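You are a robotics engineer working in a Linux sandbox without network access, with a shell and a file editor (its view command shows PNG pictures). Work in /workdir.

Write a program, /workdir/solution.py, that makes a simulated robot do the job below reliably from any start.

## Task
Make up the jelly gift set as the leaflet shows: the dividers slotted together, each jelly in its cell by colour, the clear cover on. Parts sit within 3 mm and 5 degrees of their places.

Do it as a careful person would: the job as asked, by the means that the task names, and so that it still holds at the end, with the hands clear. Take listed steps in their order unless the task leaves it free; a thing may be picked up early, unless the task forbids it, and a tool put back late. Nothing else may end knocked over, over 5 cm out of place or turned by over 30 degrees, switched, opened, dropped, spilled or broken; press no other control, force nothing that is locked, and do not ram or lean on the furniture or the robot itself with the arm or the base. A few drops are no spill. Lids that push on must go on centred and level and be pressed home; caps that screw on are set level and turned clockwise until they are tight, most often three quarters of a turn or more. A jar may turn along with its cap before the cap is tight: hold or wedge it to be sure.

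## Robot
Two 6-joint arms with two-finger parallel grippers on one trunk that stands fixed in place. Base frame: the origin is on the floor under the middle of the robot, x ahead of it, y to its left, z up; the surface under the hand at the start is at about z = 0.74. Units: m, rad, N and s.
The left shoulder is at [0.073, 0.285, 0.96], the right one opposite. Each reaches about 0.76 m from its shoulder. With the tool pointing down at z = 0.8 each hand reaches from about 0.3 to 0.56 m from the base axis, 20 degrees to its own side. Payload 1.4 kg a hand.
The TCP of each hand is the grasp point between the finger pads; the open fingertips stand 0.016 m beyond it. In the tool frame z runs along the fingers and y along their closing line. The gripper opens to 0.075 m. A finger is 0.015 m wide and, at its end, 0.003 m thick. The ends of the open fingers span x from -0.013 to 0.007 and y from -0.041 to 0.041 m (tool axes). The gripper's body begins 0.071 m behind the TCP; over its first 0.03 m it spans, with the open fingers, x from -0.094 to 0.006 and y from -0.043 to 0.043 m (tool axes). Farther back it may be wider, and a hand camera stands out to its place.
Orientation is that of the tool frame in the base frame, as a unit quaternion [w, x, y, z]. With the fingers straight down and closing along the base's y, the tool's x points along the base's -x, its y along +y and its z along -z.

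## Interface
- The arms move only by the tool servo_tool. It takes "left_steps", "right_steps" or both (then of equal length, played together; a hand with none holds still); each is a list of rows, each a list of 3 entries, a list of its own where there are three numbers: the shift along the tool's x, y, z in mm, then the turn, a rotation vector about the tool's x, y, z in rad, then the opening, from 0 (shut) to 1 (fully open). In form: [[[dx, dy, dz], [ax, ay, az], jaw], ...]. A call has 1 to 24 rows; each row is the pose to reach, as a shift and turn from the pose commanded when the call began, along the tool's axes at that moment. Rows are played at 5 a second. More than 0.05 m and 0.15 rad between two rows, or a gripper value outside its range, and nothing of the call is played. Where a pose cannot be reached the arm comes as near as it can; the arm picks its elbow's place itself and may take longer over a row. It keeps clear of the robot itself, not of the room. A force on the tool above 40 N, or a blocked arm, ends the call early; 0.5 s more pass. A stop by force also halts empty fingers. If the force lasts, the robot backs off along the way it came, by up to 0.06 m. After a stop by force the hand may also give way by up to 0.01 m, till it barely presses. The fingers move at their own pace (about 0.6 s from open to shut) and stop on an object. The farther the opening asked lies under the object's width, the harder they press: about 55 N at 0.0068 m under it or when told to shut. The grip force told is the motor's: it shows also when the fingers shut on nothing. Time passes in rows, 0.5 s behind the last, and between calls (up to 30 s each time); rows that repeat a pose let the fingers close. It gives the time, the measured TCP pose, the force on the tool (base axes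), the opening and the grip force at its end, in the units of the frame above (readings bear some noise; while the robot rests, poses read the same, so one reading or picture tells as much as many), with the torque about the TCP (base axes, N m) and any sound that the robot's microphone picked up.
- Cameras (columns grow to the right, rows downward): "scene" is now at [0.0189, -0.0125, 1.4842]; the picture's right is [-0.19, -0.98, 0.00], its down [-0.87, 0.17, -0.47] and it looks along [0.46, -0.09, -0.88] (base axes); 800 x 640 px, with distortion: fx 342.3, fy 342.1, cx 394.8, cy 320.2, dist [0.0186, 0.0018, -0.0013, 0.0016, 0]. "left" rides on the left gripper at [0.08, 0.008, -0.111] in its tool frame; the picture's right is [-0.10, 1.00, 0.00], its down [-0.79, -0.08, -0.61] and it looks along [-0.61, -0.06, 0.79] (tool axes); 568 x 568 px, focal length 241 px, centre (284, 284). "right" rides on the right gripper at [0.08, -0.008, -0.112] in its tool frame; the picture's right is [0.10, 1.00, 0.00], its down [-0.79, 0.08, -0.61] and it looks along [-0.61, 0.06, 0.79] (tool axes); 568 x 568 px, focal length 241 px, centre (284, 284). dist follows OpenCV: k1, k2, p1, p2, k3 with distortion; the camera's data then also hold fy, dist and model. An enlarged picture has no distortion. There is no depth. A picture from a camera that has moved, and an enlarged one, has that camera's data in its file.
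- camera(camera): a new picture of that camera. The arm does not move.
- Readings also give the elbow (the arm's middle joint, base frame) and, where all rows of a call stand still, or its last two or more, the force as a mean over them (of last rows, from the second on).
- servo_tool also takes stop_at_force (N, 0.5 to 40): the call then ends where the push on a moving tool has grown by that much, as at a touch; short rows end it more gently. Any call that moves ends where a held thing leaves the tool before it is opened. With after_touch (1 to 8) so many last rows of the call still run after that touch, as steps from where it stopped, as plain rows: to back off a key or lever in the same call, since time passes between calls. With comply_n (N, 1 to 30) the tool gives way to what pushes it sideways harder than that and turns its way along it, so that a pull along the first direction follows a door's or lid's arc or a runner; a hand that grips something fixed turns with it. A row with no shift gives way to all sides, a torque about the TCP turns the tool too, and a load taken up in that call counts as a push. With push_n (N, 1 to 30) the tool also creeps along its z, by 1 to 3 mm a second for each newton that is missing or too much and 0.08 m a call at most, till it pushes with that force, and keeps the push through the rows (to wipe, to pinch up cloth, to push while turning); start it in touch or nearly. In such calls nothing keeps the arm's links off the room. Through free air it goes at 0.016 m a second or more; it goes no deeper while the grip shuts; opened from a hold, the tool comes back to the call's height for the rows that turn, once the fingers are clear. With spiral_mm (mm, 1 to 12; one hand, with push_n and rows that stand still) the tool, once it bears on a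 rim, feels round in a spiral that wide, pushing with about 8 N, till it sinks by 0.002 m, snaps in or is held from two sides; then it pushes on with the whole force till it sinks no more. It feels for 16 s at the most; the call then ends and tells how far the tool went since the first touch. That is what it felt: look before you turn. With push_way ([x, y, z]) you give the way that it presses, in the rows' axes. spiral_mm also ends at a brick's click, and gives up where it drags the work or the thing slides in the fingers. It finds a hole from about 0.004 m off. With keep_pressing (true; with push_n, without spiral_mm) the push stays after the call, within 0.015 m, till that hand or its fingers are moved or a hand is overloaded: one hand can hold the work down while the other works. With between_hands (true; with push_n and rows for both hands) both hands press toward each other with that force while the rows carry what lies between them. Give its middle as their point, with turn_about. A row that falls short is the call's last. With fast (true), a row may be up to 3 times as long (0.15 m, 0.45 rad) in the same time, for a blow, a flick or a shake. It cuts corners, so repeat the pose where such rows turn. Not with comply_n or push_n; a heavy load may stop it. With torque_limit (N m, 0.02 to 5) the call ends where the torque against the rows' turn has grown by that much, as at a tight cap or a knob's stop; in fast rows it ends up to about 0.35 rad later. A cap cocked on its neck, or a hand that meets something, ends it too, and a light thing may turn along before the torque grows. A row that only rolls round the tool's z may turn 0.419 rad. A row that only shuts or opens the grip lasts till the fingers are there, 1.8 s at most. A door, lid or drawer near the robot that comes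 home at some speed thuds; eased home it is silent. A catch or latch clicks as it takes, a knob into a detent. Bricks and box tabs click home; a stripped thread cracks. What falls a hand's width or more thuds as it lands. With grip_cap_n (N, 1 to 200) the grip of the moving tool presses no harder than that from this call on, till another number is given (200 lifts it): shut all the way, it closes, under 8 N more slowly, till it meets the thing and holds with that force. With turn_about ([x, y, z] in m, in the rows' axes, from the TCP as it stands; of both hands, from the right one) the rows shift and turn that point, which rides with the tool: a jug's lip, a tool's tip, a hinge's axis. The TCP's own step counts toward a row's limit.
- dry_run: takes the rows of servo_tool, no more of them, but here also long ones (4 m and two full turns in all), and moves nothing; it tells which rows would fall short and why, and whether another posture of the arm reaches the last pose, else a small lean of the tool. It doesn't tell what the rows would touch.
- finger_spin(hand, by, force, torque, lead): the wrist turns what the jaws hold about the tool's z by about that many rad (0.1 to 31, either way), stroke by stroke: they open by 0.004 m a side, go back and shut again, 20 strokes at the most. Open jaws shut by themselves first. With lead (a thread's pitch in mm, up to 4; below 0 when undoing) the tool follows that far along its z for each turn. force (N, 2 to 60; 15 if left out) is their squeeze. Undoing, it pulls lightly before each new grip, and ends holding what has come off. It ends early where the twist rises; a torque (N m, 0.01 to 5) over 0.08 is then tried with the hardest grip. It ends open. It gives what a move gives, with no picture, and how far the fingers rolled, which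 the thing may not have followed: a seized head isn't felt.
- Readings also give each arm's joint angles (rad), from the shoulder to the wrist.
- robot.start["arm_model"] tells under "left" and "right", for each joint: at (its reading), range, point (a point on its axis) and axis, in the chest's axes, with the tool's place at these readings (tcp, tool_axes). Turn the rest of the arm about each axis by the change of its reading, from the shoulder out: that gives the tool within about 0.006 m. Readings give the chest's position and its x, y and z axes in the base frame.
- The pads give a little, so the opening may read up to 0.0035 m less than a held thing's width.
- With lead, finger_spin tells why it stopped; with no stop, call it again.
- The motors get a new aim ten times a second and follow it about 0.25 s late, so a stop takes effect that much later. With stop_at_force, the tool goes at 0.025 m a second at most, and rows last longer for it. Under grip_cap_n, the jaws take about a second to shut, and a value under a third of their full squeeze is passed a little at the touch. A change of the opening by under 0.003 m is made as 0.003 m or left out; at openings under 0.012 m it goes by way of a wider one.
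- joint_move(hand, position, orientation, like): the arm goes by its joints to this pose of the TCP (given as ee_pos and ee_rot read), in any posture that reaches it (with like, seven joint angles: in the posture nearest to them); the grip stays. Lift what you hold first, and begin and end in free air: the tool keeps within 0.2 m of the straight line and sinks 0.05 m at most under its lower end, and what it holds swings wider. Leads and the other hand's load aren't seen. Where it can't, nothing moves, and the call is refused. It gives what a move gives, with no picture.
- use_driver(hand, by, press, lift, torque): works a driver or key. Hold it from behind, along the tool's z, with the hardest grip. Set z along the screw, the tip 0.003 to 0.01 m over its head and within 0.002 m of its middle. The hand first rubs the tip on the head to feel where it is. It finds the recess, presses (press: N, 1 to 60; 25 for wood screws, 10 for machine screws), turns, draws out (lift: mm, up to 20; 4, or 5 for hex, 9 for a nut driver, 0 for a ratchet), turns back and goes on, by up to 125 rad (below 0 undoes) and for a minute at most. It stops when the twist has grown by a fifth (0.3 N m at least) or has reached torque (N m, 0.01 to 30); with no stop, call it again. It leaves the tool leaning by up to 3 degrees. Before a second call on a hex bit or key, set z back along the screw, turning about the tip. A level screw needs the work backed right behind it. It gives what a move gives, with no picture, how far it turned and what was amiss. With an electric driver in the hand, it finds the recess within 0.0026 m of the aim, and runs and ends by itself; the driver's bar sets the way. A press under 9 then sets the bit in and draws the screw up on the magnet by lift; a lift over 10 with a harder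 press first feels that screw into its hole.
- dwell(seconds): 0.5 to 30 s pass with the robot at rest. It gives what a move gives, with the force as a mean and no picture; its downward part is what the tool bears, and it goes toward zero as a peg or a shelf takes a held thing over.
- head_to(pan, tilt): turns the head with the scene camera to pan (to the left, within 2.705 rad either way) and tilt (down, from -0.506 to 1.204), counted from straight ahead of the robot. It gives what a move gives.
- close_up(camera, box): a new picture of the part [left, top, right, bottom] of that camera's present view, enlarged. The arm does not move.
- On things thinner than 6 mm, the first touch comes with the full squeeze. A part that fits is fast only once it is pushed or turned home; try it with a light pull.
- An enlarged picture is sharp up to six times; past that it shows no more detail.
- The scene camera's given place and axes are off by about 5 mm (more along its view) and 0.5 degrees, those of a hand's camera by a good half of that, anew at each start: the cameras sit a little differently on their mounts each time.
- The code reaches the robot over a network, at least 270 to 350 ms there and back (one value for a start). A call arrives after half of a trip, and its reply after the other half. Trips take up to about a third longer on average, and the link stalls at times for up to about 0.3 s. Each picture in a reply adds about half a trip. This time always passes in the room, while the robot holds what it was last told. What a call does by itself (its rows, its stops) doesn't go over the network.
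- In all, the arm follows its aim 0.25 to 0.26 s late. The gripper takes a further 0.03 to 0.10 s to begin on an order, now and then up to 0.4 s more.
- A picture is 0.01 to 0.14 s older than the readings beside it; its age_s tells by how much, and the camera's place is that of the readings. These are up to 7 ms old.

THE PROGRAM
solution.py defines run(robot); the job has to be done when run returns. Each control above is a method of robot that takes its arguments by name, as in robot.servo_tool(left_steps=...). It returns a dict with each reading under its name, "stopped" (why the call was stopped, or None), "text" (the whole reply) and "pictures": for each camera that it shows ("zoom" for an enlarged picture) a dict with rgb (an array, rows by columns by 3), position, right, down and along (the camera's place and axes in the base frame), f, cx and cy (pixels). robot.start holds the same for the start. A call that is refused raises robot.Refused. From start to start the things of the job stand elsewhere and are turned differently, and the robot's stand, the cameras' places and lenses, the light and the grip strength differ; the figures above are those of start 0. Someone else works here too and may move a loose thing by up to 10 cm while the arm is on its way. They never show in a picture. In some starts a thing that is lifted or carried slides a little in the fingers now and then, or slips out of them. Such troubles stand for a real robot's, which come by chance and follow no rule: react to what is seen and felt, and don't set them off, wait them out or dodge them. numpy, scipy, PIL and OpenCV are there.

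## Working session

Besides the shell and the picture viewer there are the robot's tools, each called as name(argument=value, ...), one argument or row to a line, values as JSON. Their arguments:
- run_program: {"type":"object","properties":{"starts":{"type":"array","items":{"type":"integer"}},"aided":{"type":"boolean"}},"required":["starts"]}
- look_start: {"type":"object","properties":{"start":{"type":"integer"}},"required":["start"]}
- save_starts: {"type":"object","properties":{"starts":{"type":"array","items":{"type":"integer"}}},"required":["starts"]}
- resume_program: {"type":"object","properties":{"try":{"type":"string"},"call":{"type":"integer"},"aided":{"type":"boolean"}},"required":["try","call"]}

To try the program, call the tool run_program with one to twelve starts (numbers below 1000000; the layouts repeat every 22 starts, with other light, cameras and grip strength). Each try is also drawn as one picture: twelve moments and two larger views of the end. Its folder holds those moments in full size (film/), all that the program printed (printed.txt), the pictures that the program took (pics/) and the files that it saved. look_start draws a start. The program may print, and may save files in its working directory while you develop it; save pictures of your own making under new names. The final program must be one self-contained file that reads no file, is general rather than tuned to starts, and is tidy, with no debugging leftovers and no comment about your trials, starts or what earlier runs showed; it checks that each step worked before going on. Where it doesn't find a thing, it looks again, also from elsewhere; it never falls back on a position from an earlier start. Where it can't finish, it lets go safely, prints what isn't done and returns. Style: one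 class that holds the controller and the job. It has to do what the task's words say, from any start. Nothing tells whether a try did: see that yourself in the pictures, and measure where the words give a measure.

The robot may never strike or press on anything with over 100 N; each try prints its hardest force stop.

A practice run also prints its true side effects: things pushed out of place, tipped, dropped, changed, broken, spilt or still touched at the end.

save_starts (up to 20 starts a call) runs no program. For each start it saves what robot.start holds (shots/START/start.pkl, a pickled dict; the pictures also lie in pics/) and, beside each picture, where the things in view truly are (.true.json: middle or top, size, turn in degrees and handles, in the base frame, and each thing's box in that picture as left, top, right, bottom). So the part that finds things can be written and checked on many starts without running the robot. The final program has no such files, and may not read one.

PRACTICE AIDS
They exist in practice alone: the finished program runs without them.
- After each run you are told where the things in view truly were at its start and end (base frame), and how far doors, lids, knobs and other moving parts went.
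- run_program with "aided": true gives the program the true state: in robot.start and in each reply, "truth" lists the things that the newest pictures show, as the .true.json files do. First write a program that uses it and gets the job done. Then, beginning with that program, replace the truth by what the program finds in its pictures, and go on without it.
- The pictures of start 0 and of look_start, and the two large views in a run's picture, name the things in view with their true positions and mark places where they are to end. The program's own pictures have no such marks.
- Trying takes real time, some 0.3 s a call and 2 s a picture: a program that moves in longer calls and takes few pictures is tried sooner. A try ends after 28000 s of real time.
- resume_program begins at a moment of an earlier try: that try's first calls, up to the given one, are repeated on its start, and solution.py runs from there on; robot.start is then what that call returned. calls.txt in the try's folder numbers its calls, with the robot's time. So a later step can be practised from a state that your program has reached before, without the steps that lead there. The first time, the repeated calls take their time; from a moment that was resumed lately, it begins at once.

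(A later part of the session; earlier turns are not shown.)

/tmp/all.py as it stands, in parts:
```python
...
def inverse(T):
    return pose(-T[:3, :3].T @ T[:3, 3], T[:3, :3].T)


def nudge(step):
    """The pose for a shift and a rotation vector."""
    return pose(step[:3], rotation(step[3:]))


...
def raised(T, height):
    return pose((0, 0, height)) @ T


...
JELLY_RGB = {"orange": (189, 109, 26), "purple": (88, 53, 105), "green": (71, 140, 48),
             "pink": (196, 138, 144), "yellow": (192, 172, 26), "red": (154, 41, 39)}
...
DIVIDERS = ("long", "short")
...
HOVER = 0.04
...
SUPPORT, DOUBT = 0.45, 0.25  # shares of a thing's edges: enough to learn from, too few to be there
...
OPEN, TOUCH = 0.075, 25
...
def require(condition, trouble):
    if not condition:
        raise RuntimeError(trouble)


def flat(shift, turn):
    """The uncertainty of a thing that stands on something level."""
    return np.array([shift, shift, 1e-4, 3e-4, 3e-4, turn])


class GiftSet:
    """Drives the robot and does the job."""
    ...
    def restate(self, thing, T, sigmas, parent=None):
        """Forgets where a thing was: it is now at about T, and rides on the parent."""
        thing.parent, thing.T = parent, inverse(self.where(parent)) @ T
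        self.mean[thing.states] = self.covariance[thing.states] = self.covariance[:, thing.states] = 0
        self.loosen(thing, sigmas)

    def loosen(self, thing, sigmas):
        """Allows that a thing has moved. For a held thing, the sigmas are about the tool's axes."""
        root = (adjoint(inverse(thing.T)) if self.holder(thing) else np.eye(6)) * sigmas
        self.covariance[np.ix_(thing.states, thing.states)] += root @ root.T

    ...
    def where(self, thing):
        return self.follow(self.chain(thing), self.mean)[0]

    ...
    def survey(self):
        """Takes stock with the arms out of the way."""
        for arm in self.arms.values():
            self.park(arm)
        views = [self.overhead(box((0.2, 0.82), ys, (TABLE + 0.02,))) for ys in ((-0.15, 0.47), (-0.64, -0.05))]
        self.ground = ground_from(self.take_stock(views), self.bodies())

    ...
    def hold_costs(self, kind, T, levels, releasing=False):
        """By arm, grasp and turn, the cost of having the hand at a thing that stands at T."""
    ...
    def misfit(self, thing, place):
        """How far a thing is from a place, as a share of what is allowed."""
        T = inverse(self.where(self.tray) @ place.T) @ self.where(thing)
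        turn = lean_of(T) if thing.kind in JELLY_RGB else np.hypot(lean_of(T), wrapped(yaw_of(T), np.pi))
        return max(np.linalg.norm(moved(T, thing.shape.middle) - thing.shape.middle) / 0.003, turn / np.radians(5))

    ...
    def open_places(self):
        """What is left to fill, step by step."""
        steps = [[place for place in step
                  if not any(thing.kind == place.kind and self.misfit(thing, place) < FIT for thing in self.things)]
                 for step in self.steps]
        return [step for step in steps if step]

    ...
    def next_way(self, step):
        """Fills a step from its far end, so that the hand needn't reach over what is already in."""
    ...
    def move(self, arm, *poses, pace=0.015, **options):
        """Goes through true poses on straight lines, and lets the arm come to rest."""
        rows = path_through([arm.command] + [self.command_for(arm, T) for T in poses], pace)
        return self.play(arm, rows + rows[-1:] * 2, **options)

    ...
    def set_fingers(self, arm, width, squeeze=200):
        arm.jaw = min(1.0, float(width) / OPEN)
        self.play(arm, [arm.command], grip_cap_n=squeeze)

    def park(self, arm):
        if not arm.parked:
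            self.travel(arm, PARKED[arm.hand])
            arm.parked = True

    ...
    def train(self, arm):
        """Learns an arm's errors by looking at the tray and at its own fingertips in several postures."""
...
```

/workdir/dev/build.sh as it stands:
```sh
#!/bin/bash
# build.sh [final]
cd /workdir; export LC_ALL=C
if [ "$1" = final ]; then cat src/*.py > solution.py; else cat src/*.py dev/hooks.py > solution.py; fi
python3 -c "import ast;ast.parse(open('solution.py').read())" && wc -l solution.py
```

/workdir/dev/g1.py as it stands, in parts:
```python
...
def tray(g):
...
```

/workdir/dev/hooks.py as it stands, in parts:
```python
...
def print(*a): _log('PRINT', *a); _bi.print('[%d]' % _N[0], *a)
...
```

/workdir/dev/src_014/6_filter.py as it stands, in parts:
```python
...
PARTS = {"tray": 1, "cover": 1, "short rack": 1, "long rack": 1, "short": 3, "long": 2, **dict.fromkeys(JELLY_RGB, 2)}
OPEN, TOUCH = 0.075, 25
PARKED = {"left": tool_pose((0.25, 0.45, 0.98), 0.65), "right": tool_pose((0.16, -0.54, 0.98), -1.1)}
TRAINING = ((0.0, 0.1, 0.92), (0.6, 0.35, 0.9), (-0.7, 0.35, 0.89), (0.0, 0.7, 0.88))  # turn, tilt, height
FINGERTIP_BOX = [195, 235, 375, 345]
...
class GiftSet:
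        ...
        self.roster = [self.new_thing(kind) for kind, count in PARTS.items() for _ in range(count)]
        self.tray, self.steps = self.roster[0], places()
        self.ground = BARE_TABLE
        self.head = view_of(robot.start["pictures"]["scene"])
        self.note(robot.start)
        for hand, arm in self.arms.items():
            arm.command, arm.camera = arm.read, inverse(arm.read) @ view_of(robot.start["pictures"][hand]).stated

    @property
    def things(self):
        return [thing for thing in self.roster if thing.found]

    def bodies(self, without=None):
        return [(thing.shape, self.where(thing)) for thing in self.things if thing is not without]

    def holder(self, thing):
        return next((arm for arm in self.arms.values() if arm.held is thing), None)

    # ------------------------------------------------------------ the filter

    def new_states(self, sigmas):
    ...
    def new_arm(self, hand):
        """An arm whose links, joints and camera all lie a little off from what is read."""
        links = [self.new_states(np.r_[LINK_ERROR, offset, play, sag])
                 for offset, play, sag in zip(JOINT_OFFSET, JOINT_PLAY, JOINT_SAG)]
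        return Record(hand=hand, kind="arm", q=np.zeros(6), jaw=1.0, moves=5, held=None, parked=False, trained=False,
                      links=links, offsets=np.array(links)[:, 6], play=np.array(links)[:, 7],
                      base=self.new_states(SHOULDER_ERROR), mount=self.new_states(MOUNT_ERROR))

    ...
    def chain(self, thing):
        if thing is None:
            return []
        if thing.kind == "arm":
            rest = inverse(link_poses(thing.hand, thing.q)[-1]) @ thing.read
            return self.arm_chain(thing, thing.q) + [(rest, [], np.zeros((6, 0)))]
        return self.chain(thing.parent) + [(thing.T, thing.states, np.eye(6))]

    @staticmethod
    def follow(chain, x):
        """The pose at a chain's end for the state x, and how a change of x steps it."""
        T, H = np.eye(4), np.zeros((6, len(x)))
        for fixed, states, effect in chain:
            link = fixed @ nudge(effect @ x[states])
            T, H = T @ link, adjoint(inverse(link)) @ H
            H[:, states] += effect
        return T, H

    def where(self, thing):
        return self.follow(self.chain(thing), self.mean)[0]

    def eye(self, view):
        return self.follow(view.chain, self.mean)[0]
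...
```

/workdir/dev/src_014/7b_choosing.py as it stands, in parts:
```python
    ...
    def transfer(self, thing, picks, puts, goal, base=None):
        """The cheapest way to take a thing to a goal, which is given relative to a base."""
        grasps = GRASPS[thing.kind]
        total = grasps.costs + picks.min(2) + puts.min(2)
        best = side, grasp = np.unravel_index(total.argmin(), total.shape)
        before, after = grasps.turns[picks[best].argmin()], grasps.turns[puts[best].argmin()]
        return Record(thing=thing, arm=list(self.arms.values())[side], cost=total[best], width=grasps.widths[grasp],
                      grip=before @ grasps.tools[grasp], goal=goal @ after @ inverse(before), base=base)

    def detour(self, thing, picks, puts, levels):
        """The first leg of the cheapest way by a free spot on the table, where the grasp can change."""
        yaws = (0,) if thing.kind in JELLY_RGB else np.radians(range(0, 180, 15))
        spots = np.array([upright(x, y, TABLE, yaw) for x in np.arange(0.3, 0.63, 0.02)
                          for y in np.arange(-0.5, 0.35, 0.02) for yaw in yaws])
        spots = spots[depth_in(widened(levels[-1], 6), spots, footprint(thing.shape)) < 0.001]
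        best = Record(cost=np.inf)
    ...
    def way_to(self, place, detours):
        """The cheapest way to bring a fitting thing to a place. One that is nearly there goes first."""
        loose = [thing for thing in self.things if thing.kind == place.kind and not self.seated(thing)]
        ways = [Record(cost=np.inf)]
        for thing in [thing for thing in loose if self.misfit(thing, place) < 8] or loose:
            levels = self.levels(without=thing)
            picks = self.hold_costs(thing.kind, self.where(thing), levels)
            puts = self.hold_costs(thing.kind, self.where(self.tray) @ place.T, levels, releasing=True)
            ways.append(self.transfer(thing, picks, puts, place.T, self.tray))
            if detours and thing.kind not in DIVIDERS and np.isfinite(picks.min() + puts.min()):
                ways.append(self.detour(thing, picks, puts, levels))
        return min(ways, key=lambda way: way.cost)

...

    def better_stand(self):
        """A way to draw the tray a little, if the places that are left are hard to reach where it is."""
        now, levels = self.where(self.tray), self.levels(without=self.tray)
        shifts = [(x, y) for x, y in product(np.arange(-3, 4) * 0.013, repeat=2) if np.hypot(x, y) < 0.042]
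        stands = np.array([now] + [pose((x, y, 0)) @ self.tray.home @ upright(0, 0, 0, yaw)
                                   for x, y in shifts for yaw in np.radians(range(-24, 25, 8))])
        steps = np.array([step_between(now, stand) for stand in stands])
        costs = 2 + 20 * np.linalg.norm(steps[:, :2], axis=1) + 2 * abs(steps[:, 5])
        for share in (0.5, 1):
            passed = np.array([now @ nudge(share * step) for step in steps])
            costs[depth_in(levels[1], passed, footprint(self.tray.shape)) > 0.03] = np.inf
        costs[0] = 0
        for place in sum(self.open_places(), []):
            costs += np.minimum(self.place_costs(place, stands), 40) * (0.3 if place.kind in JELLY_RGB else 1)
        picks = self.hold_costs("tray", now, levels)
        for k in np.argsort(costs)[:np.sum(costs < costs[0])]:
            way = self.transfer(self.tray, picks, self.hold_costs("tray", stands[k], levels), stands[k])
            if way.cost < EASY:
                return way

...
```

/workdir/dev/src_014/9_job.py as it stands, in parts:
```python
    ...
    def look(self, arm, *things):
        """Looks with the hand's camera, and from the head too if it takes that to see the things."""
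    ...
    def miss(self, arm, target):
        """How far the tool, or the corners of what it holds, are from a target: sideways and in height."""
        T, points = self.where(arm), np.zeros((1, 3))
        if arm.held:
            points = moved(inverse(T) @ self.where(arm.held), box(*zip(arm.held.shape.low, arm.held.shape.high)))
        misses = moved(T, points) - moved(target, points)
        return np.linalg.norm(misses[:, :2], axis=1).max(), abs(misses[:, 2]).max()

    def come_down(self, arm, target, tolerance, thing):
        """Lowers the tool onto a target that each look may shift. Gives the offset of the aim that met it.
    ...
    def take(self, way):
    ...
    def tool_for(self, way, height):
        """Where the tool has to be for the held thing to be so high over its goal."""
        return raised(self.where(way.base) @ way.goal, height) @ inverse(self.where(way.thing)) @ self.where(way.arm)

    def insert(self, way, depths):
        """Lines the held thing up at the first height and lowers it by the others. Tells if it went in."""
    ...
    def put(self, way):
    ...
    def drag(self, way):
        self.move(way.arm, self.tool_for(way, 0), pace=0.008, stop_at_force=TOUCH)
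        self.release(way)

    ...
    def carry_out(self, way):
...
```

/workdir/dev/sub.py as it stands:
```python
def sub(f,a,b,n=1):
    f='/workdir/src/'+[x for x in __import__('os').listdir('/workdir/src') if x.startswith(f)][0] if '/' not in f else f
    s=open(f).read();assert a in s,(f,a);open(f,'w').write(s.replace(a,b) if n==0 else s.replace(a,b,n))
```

```bash
cd /workdir; cat src/8_* src/9_*; cat dev/hooks.py
```

```text
    # ------------------------------------------------------------ moving

    def true_pose(self, arm, command):
        q = joints_for(arm.hand, command)
        return self.follow(self.arm_chain(arm, q), self.mean)[0] @ inverse(link_poses(arm.hand, q)[-1]) @ command

    def command_for(self, arm, T):
        """The pose to command so that the tool truly comes to T."""
        command = T
        for _ in range(4):
            command = command @ inverse(self.true_pose(arm, command)) @ T
        return command

    def play(self, arm, commands, **options):
        """Sends the tool through commanded poses. Gives the reason if it was stopped.

        Rows count from the last command. A stop resets it; the readings after that tell to what."""
        arm.parked = False
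        for part in (commands[k:k + 24] for k in range(0, len(commands), 24)):
            steps = [step_between(arm.command, T) for T in part]
            rows = [[(1000 * step[:3]).tolist(), step[3:].tolist(), arm.jaw] for step in steps]
            reply = self.robot.servo_tool(**{arm.hand + "_steps": rows}, **options)
            self.note(reply)
            if reply["stopped"]:
                arm.command, arm.moves = arm.read, 1
                return reply["stopped"]
            arm.command = part[-1]
            if not options:
                arm.moves = min(arm.moves + 1, 20)
                arm.command = arm.command @ nudge(step_between(arm.command, arm.read) / arm.moves)

    def move(self, arm, *poses, pace=0.015, **options):
        """Goes through true poses on straight lines, and lets the arm come to rest."""
        rows = path_through([arm.command] + [self.command_for(arm, T) for T in poses], pace)
        return self.play(arm, rows + rows[-1:] * 2, **options)

    def travel(self, arm, T):
        """Goes to a pose by the joints, high enough to clear all that stands on the table."""
        end = self.command_for(arm, T)
        first, last = joints_for(arm.hand, arm.command), joints_for(arm.hand, end)
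        between = np.linspace(first, last, int(abs(last - first).max() / 0.07) + 2)[1:-1]
        path = [arm.command, *(link_poses(arm.hand, q)[-1] for q in between), end]
        points = gripper_points(round(arm.width if arm.held else OPEN * arm.jaw, 3))
        if arm.held:
            points = np.vstack([points, moved(arm.held.T, footprint(arm.held.shape))])
        heights = widened(height_map(self.ground, self.bodies(without=arm.held)), 12)
        rise = depth_in(heights, np.array([self.true_pose(arm, P) for P in path_through(path, 0.015)]), points).max() + 0.01
        if rise > 0.002:
            path = [path[0], *(raised(P, rise) for P in (path[0], *path, end)), end]
        stop = self.play(arm, path_through(path + [end] * 2, 0.04))
        require(not stop, f"the {arm.hand} arm was stopped on its way: {stop}")

    def set_fingers(self, arm, width, squeeze=200):
        arm.jaw = min(1.0, float(width) / OPEN)
        self.play(arm, [arm.command], grip_cap_n=squeeze)

    def park(self, arm):
        if not arm.parked:
            self.travel(arm, PARKED[arm.hand])
            arm.parked = True

    def viewpoint(self, arm, spot, turn, tilt, height):
        """A pose in easy reach from which the hand's camera sees a spot."""
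        out = spot[:2] - shoulder(arm.hand)[:2]
        heading = np.arctan2(out[1], out[0]) + turn
        near = spot[:2] - (0.02 + 0.15 * tilt) * np.array([np.cos(heading), np.sin(heading)])
        for back in np.arange(0, 0.4, 0.02):
            T = tool_pose((*(near - back * unit(out)), height), heading, tilt)
            if joint_margin(joints_for(arm.hand, T)) > 0.2:
                break
        return T

    def train(self, arm):
        """Learns an arm's errors by looking at the tray and at its own fingertips in several postures."""
        arm.jaw, tips, matched = 1.0, self.new_thing("fingertips", arm, pose()), 0
        for turn, tilt, height in TRAINING:
            self.travel(arm, self.viewpoint(arm, self.where(self.tray)[:3, 3], SIDE[arm.hand] * turn, tilt, height))
            view = self.picture(arm.hand)
            if (self.observe(view, self.tray) or 0) >= SUPPORT:
                self.study(view)
                self.observe(self.picture(arm.hand, FINGERTIP_BOX), tips)
                matched += 1
        arm.trained = matched >= 2
        require(arm.trained, f"the {arm.hand} hand's camera doesn't see the tray")

    # ------------------------------------------------------------ handling

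    def look(self, arm, *things):
        """Looks with the hand's camera, and from the head too if it takes that to see the things."""
        self.study(self.picture(arm.hand))
        missed = [thing for thing in things if (thing.support or 0) < SUPPORT]
        if missed:
            self.study(self.overhead(self.where(missed[0])[:3, 3] + 0.15 * np.vstack([np.eye(3), -np.eye(3)])))
        for thing in missed:
            require(thing.support is None or thing.support >= SUPPORT, f"the {thing.kind} is not where it should be")

    def miss(self, arm, target):
        """How far the tool, or the corners of what it holds, are from a target: sideways and in height."""
        T, points = self.where(arm), np.zeros((1, 3))
        if arm.held:
            points = moved(inverse(T) @ self.where(arm.held), box(*zip(arm.held.shape.low, arm.held.shape.high)))
        misses = moved(T, points) - moved(target, points)
        return np.linalg.norm(misses[:, :2], axis=1).max(), abs(misses[:, 2]).max()

    def come_down(self, arm, target, tolerance, thing):
        """Lowers the tool onto a target that each look may shift. Gives the offset of the aim that met it.

        Small steps stick in the joints, so each try begins higher up."""
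        trim = np.zeros(6)
        for attempt in range(6):
            aim = target() @ nudge(trim)
            top = raised(aim, max(self.where(arm)[2, 3] - aim[2, 3], 0.008))
            stop = self.move(arm, top, top, aim, pace=0.005, stop_at_force=TOUCH)
            require(not stop, f"the {arm.hand} hand was stopped: {stop}")
            self.look(arm, thing)
            sideways, upward = self.miss(arm, target())
            if max(sideways, upward / 2.5) < tolerance * (1 + 0.15 * attempt):
                return trim
            trim = (trim - step_between(aim, self.where(arm))) / 2
        raise RuntimeError(f"the {arm.hand} hand doesn't get to its place")

    def take(self, way):
        arm, thing = way.arm, way.thing
        arm.jaw = float(way.width + GRASPS[thing.kind].opening) / OPEN
        self.travel(arm, raised(self.where(thing) @ way.grip, HOVER))
        self.loosen(thing, flat(0.002, 0.01))
        self.look(arm, thing)
        self.come_down(arm, lambda: self.where(thing) @ way.grip, 0.002, thing)
        self.set_fingers(arm, 0, squeeze=25 if thing.kind in JELLY_RGB else 200)
        view = self.picture(arm.hand)
        free = (1, 0, 1, 1, 1, 1) if thing.kind in JELLY_RGB else (1, 0, 1, 0, 1, 0)
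        grip = way.grip @ nudge(step_between(self.where(thing) @ way.grip, self.where(arm)) * free)
        arm.held = thing
        self.restate(thing, self.where(arm) @ inverse(grip), GRIPPED, arm)
        self.check_hold(way)
        self.study(view)

    def check_hold(self, way):
        require(0.4 * way.width < way.arm.width < way.width + 0.004, f"the {way.thing.kind} is not in the fingers")

    def tool_for(self, way, height):
        """Where the tool has to be for the held thing to be so high over its goal."""
        return raised(self.where(way.base) @ way.goal, height) @ inverse(self.where(way.thing)) @ self.where(way.arm)

    def insert(self, way, depths):
        """Lines the held thing up at the first height and lowers it by the others. Tells if it went in."""
        arm = way.arm
        trim = self.come_down(arm, lambda: self.tool_for(way, depths[0]), 0.001, way.base or way.thing)
        for height in depths[1:]:
            self.move(arm, self.tool_for(way, height) @ nudge(trim), pace=0.004, stop_at_force=TOUCH)
            self.check_hold(way)
            self.loosen(self.tray, flat(0.001, 0.005))
            self.look(arm, way.base or way.thing)
            if self.miss(arm, self.tool_for(way, max(height, 0)))[1] > 0.003:
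                return False
        return True

    def put(self, way):
        arm, thing = way.arm, way.thing
        slotted = way.base and thing.kind not in JELLY_RGB
        hover, depths = 0.044 if thing.kind in DIVIDERS else 0.055, (0.031, 0.021, -0.001) if slotted else (0.004, -0.001)
        for _ in range(4):
            self.move(arm, raised(self.where(arm), max(TABLE + FLOOR + hover - self.where(thing)[2, 3], 0)))
            self.check_hold(way)
            self.travel(arm, self.tool_for(way, hover))
            self.check_hold(way)
            self.loosen(self.tray, flat(0.001, 0.005))
            self.look(arm, way.base or thing)
            if self.insert(way, depths):
                return self.release(way)
        raise RuntimeError(f"the {thing.kind} doesn't go in")

    def drag(self, way):
        self.move(way.arm, self.tool_for(way, 0), pace=0.008, stop_at_force=TOUCH)
        self.release(way)

    def release(self, way):
        arm, thing = way.arm, way.thing
        T = self.where(thing)
        self.set_fingers(arm, way.width + GRASPS[thing.kind].release)
        arm.held = None
        if way.base:
            self.restate(thing, self.where(way.base) @ way.goal, STOOD if thing.kind in JELLY_RGB else SLOTTED, way.base)
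            for other in self.things:
                if other.parent is self.tray and other.kind in JELLY_RGB:
                    self.loosen(other, flat(0.0005, 0.001))
            self.loosen(self.tray, flat(0.001, 0.005))
        else:
            self.restate(thing, upright(*T[:2, 3], TABLE, yaw_of(T)), flat(0.003, 0.03))
        self.move(arm, raised(self.where(arm), HOVER), pace=0.008)
        self.look(arm, thing)

    # ------------------------------------------------------------ the job

    def carry_out(self, way):
        for other in self.arms.values():
            if other is not way.arm:
                self.park(other)
        if not way.arm.trained:
            return self.train(way.arm)
        self.take(way)
        self.drag(way) if way.thing is self.tray else self.put(way)

    def let_go(self):
        for arm in self.arms.values():
            if arm.held:
                thing, T = arm.held, self.where(arm.held)
                self.set_fingers(arm, arm.width + 0.012)
                arm.held, thing.found = None, False
                self.restate(thing, T, flat(0.01, 0.1))
            if not arm.parked:
                self.move(arm, raised(self.where(arm), HOVER))

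    def work(self):
        self.survey()
        troubles = 0
        for _ in range(40):
            try:
                steps = self.open_places()
                if not steps or troubles > 2:
                    break
                way = (len(steps) == len(self.steps) and self.better_stand()) or self.next_way(steps[0])
                require(np.isfinite(way.cost), "no way")
                self.carry_out(way)
            except RuntimeError as trouble:
                print(trouble)
                troubles += 1
                self.let_go()
                self.survey()
        self.survey()


def run(robot):
    GiftSet(robot).work()


# ================= DEV HOOKS (never part of the final program) =================
import pickle as _pickle, time as _time, traceback as _tb, builtins as _bi, sys as _sys
_LOG = []; _REC = []; _N = [0, 0.0]
def _log(*a): _LOG.append('%3d %4.0fs ' % tuple(_N) + ' '.join(str(x) for x in a))
def print(*a): _log('PRINT', *a); _bi.print('[%d]' % _N[0], *a)
def _r(v, k=1e3, n=1): return '(' + ' '.join('%.*f' % (n, x * k) for x in np.ravel(v)) + ')'
def _d(s): return _r(s[:3]) + _r(s[3:], 57.3)
class _Robot:
    def __init__(s, robot):
        s.r = robot; s.start = robot.start; s.Refused = getattr(robot, 'Refused', KeyError); s.truth = None
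        _REC.append(('start', {}, s.strip(robot.start)))
    def strip(s, r):
        r = dict(r); r['pictures'] = {c: {k: v for k, v in p.items() if k != 'rgb'} for c, p in r.get('pictures', {}).items()}; return r
    def __getattr__(s, name):
        def call(**kw):
            r = getattr(s.r, name)(**kw); _N[0] += 1; _N[1] = r.get('time', _N[1]); _REC.append((name, kw, s.strip(r))); s.truth = r.get('truth')
            if name == 'servo_tool':
                h = 'left' if 'left_steps' in kw else 'right'; rows = kw[h + '_steps']
                extra = [l for l in r['text'].split('\n') if not l.startswith(('time', 'left', 'right', 'chest', 'head'))]
                _log('   servo', h[0], len(rows), _r(rows[-1][0], 1), 'F' + _r(r[h + '_contact_force'], 1, 0), 'w%.1f' % (r[h + '_width'] * 1e3), *extra, r['stopped'] or '')
            return r
        return call
def _wrap(name, after=None, before=None):
    if not hasattr(GiftSet, name): return
    f = getattr(GiftSet, name)
    def g(self, *a, **k):
        if before: before(self, *a, **k)
        r = f(self, *a, **k)
        if after: after(self, r, *a, **k)
        return r
    setattr(GiftSet, name, g)
def _short(t): return t.kind[:2] + t.kind[5:7] * (' ' in t.kind)
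def _study(self, r, view):
    _log('   see', view.arm.hand[0] if view.arm else 's', ' '.join('%s%s%d' % (_short(t), '*' * (t.parent is not None and t.parent.kind == 'arm') + "'" * (t.parent is self.tray), t.support * 100) for t in self.things if t.support is not None and (t.parent is not None or np.linalg.norm(self.where(t)[:3, 3] - self.eye(view)[:3, 3]) < .2 + t.shape.radius or not view.arm)))
def _fit(self, t):
    ps = [p for s in self.steps for p in s if p.kind == t.kind]
    if not ps: return ''
    p = min(ps, key=lambda p: self.misfit(t, p)); T = inverse(self.where(self.tray) @ p.T) @ self.where(t)
    return '%s %.2f%s' % (_short(t), self.misfit(t, p), _r(moved(T, t.shape.middle) - t.shape.middle) + '%.1f' % np.degrees(lean_of(T)))
def _way(self, way):
    _W[0] = way
    T = self.where(way.thing) @ way.grip
    _log('WAY', way.thing.kind, way.arm.hand, 'cost %.1f tilt %.0f' % (way.cost, np.degrees(np.arccos(-T[2, 2]))), 'from', _r(T[:3, 3], 1e3, 0), 'to', _r((self.where(way.base) @ way.goal)[:3, 3], 1e3, 0), '' if way.base else 'TABLE')
_wrap('study', _study); _wrap('carry_out', before=_way)
_wrap('survey', lambda s, r, *a, **k: _log('SURVEY missing', [t.kind for t in s.roster if not t.found]))
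_W = [None]
def _true(s, t):
    tr = s.robot.truth or []; c = moved(s.where(t), t.shape.middle); c0 = moved(s.where(s.tray), s.tray.shape.middle)
    a = [x for x in tr if x['name'].startswith(t.kind)]; b = [x for x in tr if 'tray' in x['name']]
    if not a or not b: return ''
    a = min(a, key=lambda x: np.linalg.norm(x['centre'] - c))
    return 'est-true ' + _r(s.where(s.tray)[:3, :3].T @ ((c - c0) - (np.array(a['centre']) - b[0]['centre']))) + ' tilt %.1f/%d' % (np.degrees(lean_of(s.where(t))), a['tilt'])
def _miss(s, r, arm, target):
    w = _W[0]; _log('  miss', _r(r), *(['h%.1f' % ((s.where(w.thing)[2, 3] - .746) * 1e3), 'inhand', _d(step_between(pose(), inverse(s.where(arm)) @ s.where(w.thing) @ w.grip)), _true(s, w.thing)] if arm.held else []))
_wrap('miss', _miss)
_wrap('release', lambda s, r, way, *a, **k: _log('  FIT', _fit(s, way.thing), _true(s, way.thing)))
_obs = GiftSet.observe
def _observe(self, view, thing, *a, **k):
    r = _obs(self, view, thing, *a, **k)
    if thing.kind == 'fingertips': _log('   tips', r and round(r, 2))
    return r
GiftSet.observe = _observe
def run(robot):
    job = GiftSet(_Robot(robot)); t = _time.process_time(); run.job = job
    try: job.work()
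    except Exception: print(_tb.format_exc()[-900:])
    finally:
        try:
            fits = [_fit(job, t) for t in job.things if t.kind in GRASPS and t is not job.tray]; _log('END', *fits)
            _bi.print('calls %d, %.0f s, cpu %.0f s; found %d; misfits' % (*_N, _time.process_time() - t, len(job.things)), ' '.join(f.split('(')[0].replace(' ', '') for f in fits))
        finally:
            open('log.txt', 'w').write('\n'.join(_LOG) + '\n'); _pickle.dump(_REC, open('rec.pkl', 'wb'))
```

```bash
cd /workdir; cat dev/sub.py; cat > /tmp/e.py <<'EOF'
import sys; sys.path.insert(0,'dev')
from sub import sub
sub('9','''    def insert(self, way, depths):
        """Lines the held thing up at the first height and lowers it by the others. Tells if it went in."""
        arm = way.arm
        trim = self.come_down(arm, lambda: self.tool_for(way, depths[0]), 0.001, way.base or way.thing)
        for height in depths[1:]:
            self.move(arm, self.tool_for(way, height) @ nudge(trim), pace=0.004, stop_at_force=TOUCH)
            self.check_hold(way)
            self.loosen(self.tray, flat(0.001, 0.005))
            self.look(arm, way.base or way.thing)
            if self.miss(arm, self.tool_for(way, max(height, 0)))[1] > 0.003:
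                return False
        return True
''','''    def insert(self, way):
        """Lines the held thing up over its goal and lowers it by stages. Tells if it went in."""
        arm, slotted = way.arm, way.base and way.thing.kind not in JELLY_RGB
        trim = self.come_down(arm, lambda: self.tool_for(way, 0.031 if slotted else 0.004), 0.001, way.base or way.thing)
        for height, allowed in STAGES[0 if slotted else 1:]:
            self.move(arm, self.tool_for(way, height) @ nudge(trim), pace=0.004, stop_at_force=TOUCH)
            self.check_hold(arm)
            self.loosen(self.tray, flat(0.001, 0.005))
            self.look(arm, way.base or way.thing)
            gap = self.miss(arm, self.tool_for(way, 0))[1]
            if not 0.002 < gap < allowed:
                break
        return gap < allowed
''')
sub('9','''        slotted = way.base and thing.kind not in JELLY_RGB
        hover, depths = 0.044 if thing.kind in DIVIDERS else 0.055, (0.031, 0.021, -0.001) if slotted else (0.004, -0.001)
''','''        hover = 0.044 if thing.kind in DIVIDERS else 0.055
''')
sub('9','if self.insert(way, depths):','if self.insert(way):')
s=open('src/9_job.py').read().replace('self.check_hold(way)','self.check_hold(arm)'); open('src/9_job.py','w').write(s)
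sub('9','''    def check_hold(self, way):
        require(0.4 * way.width < way.arm.width < way.width + 0.004, f"the {way.thing.kind} is not in the fingers")
''','''    @staticmethod
    def holds(arm):
        return 0.4 * arm.way.width < arm.width < arm.way.width + 0.004

    def check_hold(self, arm):
        require(self.holds(arm), f"the {arm.held.kind} is not in the fingers")
''')
sub('9','''        arm.held = thing
''','''        arm.held, arm.way = thing, way
''')
sub('9','''            require(thing.support is None or thing.support >= SUPPORT, f"the {thing.kind} is not where it should be")
''','''            thing.found = bool(thing.support is None or thing.support >= SUPPORT or self.holder(thing))
            require(thing.found, f"the {thing.kind} is not where it should be")
''')
s=open('src/9_job.py').read()
i=s.index('    def carry_out')
s=s[:i]+'''    def carry_out(self, way):
        for other in self.arms.values():
            if other is not way.arm:
                self.park(other)
        if not way.arm.trained:
            return self.train(way.arm)
        if not way.arm.held:
            self.take(way)
        self.drag(way) if way.thing is self.tray else self.put(way)

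    def withdraw(self, arm):
        """Lifts a hand clear after a trouble. It keeps what it holds, unless that is the tray."""
        thing = arm.held
        if thing and (thing is self.tray or not self.holds(arm)):
            T = self.where(thing)
            self.set_fingers(arm, arm.width + 0.012)
            arm.held, thing.found = None, thing is self.tray
            self.restate(thing, T, flat(0.003, 0.03))
        if not arm.parked:
            self.move(arm, raised(self.where(arm), HOVER), pace=0.008)

    def work(self):
        troubles, sure = 0, False
        for _ in range(60):
            try:
                if not sure:
                    for arm in self.arms.values():
                        self.withdraw(arm)
                    self.survey()
                steps = self.open_places()
                if not steps or troubles > 3:
                    break
                way = self.plan(steps)
                require(np.isfinite(way.cost), f"no way to place the {steps[0][0].kind}")
                self.carry_out(way)
                sure = len(self.open_places()) > 1
            except (RuntimeError, self.robot.Refused) as trouble:
                print(trouble)
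                troubles, sure = troubles + 1, False


def run(robot):
    GiftSet(robot).work()
'''
open('src/9_job.py','w').write(s)
sub('6','OPEN, TOUCH = 0.075, 25\n','OPEN, TOUCH = 0.075, 25\nSTAGES = ((0.019, 0.0255), (-0.001, 0.008), (-0.005, 0.003))  # height to lower a part to, and gap allowed then\n')
sub('6','held=None, parked=False','held=None, parked=False')
sub('7b','''        before, after = grasps.turns[picks[best].argmin()], grasps.turns[puts[best].argmin()]
        return Record(thing=thing, arm=list(self.arms.values())[side], cost=total[best], width=grasps.widths[grasp],
                      grip=before @ grasps.tools[grasp], goal=goal @ after @ inverse(before), base=base)
''','''        before, after = grasps.turns[picks[best].argmin()], grasps.turns[puts[best].argmin()]
        only = np.full(picks.shape, np.inf)
        only[best][picks[best].argmin()] = 0
        return Record(thing=thing, arm=list(self.arms.values())[side], cost=total[best], width=grasps.widths[grasp],
                      grip=before @ grasps.tools[grasp], goal=goal @ after @ inverse(before), base=base, picks=only)

    def pick_costs(self, thing, levels):
        arm = self.holder(thing)
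        return arm.way.picks if arm else self.hold_costs(thing.kind, self.where(thing), levels)
''')
sub('7b','''        for thing in [thing for thing in loose if self.misfit(thing, place) < 8] or loose:
            levels = self.levels(without=thing)
            picks = self.hold_costs(thing.kind, self.where(thing), levels)
''','''        for thing in [thing for thing in loose if self.misfit(thing, place) < 8] or loose:
            if self.load and self.load is not thing:
                continue
            levels = self.levels(without=thing)
            picks = self.pick_costs(thing, levels)
''')
sub('7b','''    def better_stand(self):''','''    def plan(self, steps):
        return (len(steps) == len(self.steps) and not self.load and self.better_stand()) or self.next_way(steps[0])

    def better_stand(self):''')
sub('6','''    def holder(self, thing):''','''    @property
    def load(self):
        return next((arm.held for arm in self.arms.values() if arm.held), None)

    def holder(self, thing):''')
EOF
python3 /tmp/e.py; dev/build.sh; timeout 900 python3 dev/fake.py 0 2>&1 | tail -8
```

```text
def sub(f,a,b,n=1):
    f='/workdir/src/'+[x for x in __import__('os').listdir('/workdir/src') if x.startswith(f)][0] if '/' not in f else f
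    s=open(f).read();assert a in s,(f,a);open(f,'w').write(s.replace(a,b) if n==0 else s.replace(a,b,n))
1315 solution.py
calls 346, 464 s, cpu 24 s; found 21; misfits co0.00 sh0.00 sh0.00 sh0.00 lo0.00 lo0.00 or0.00 or0.00 pu0.00 pu0.00 gr0.00 gr0.00 pi0.00 pi0.00 ye0.00 ye0.00 re0.00 re0.00
```

```bash
cd /workdir; cat > /tmp/e.py <<'EOF'
import sys; sys.path.insert(0,'dev')
from sub import sub
sub('9','if not steps or troubles > 3:','if not steps or steps[-1][0].kind != "cover" or troubles > 3:')
EOF
python3 /tmp/e.py; dev/build.sh
```

```text
1315 solution.py
```

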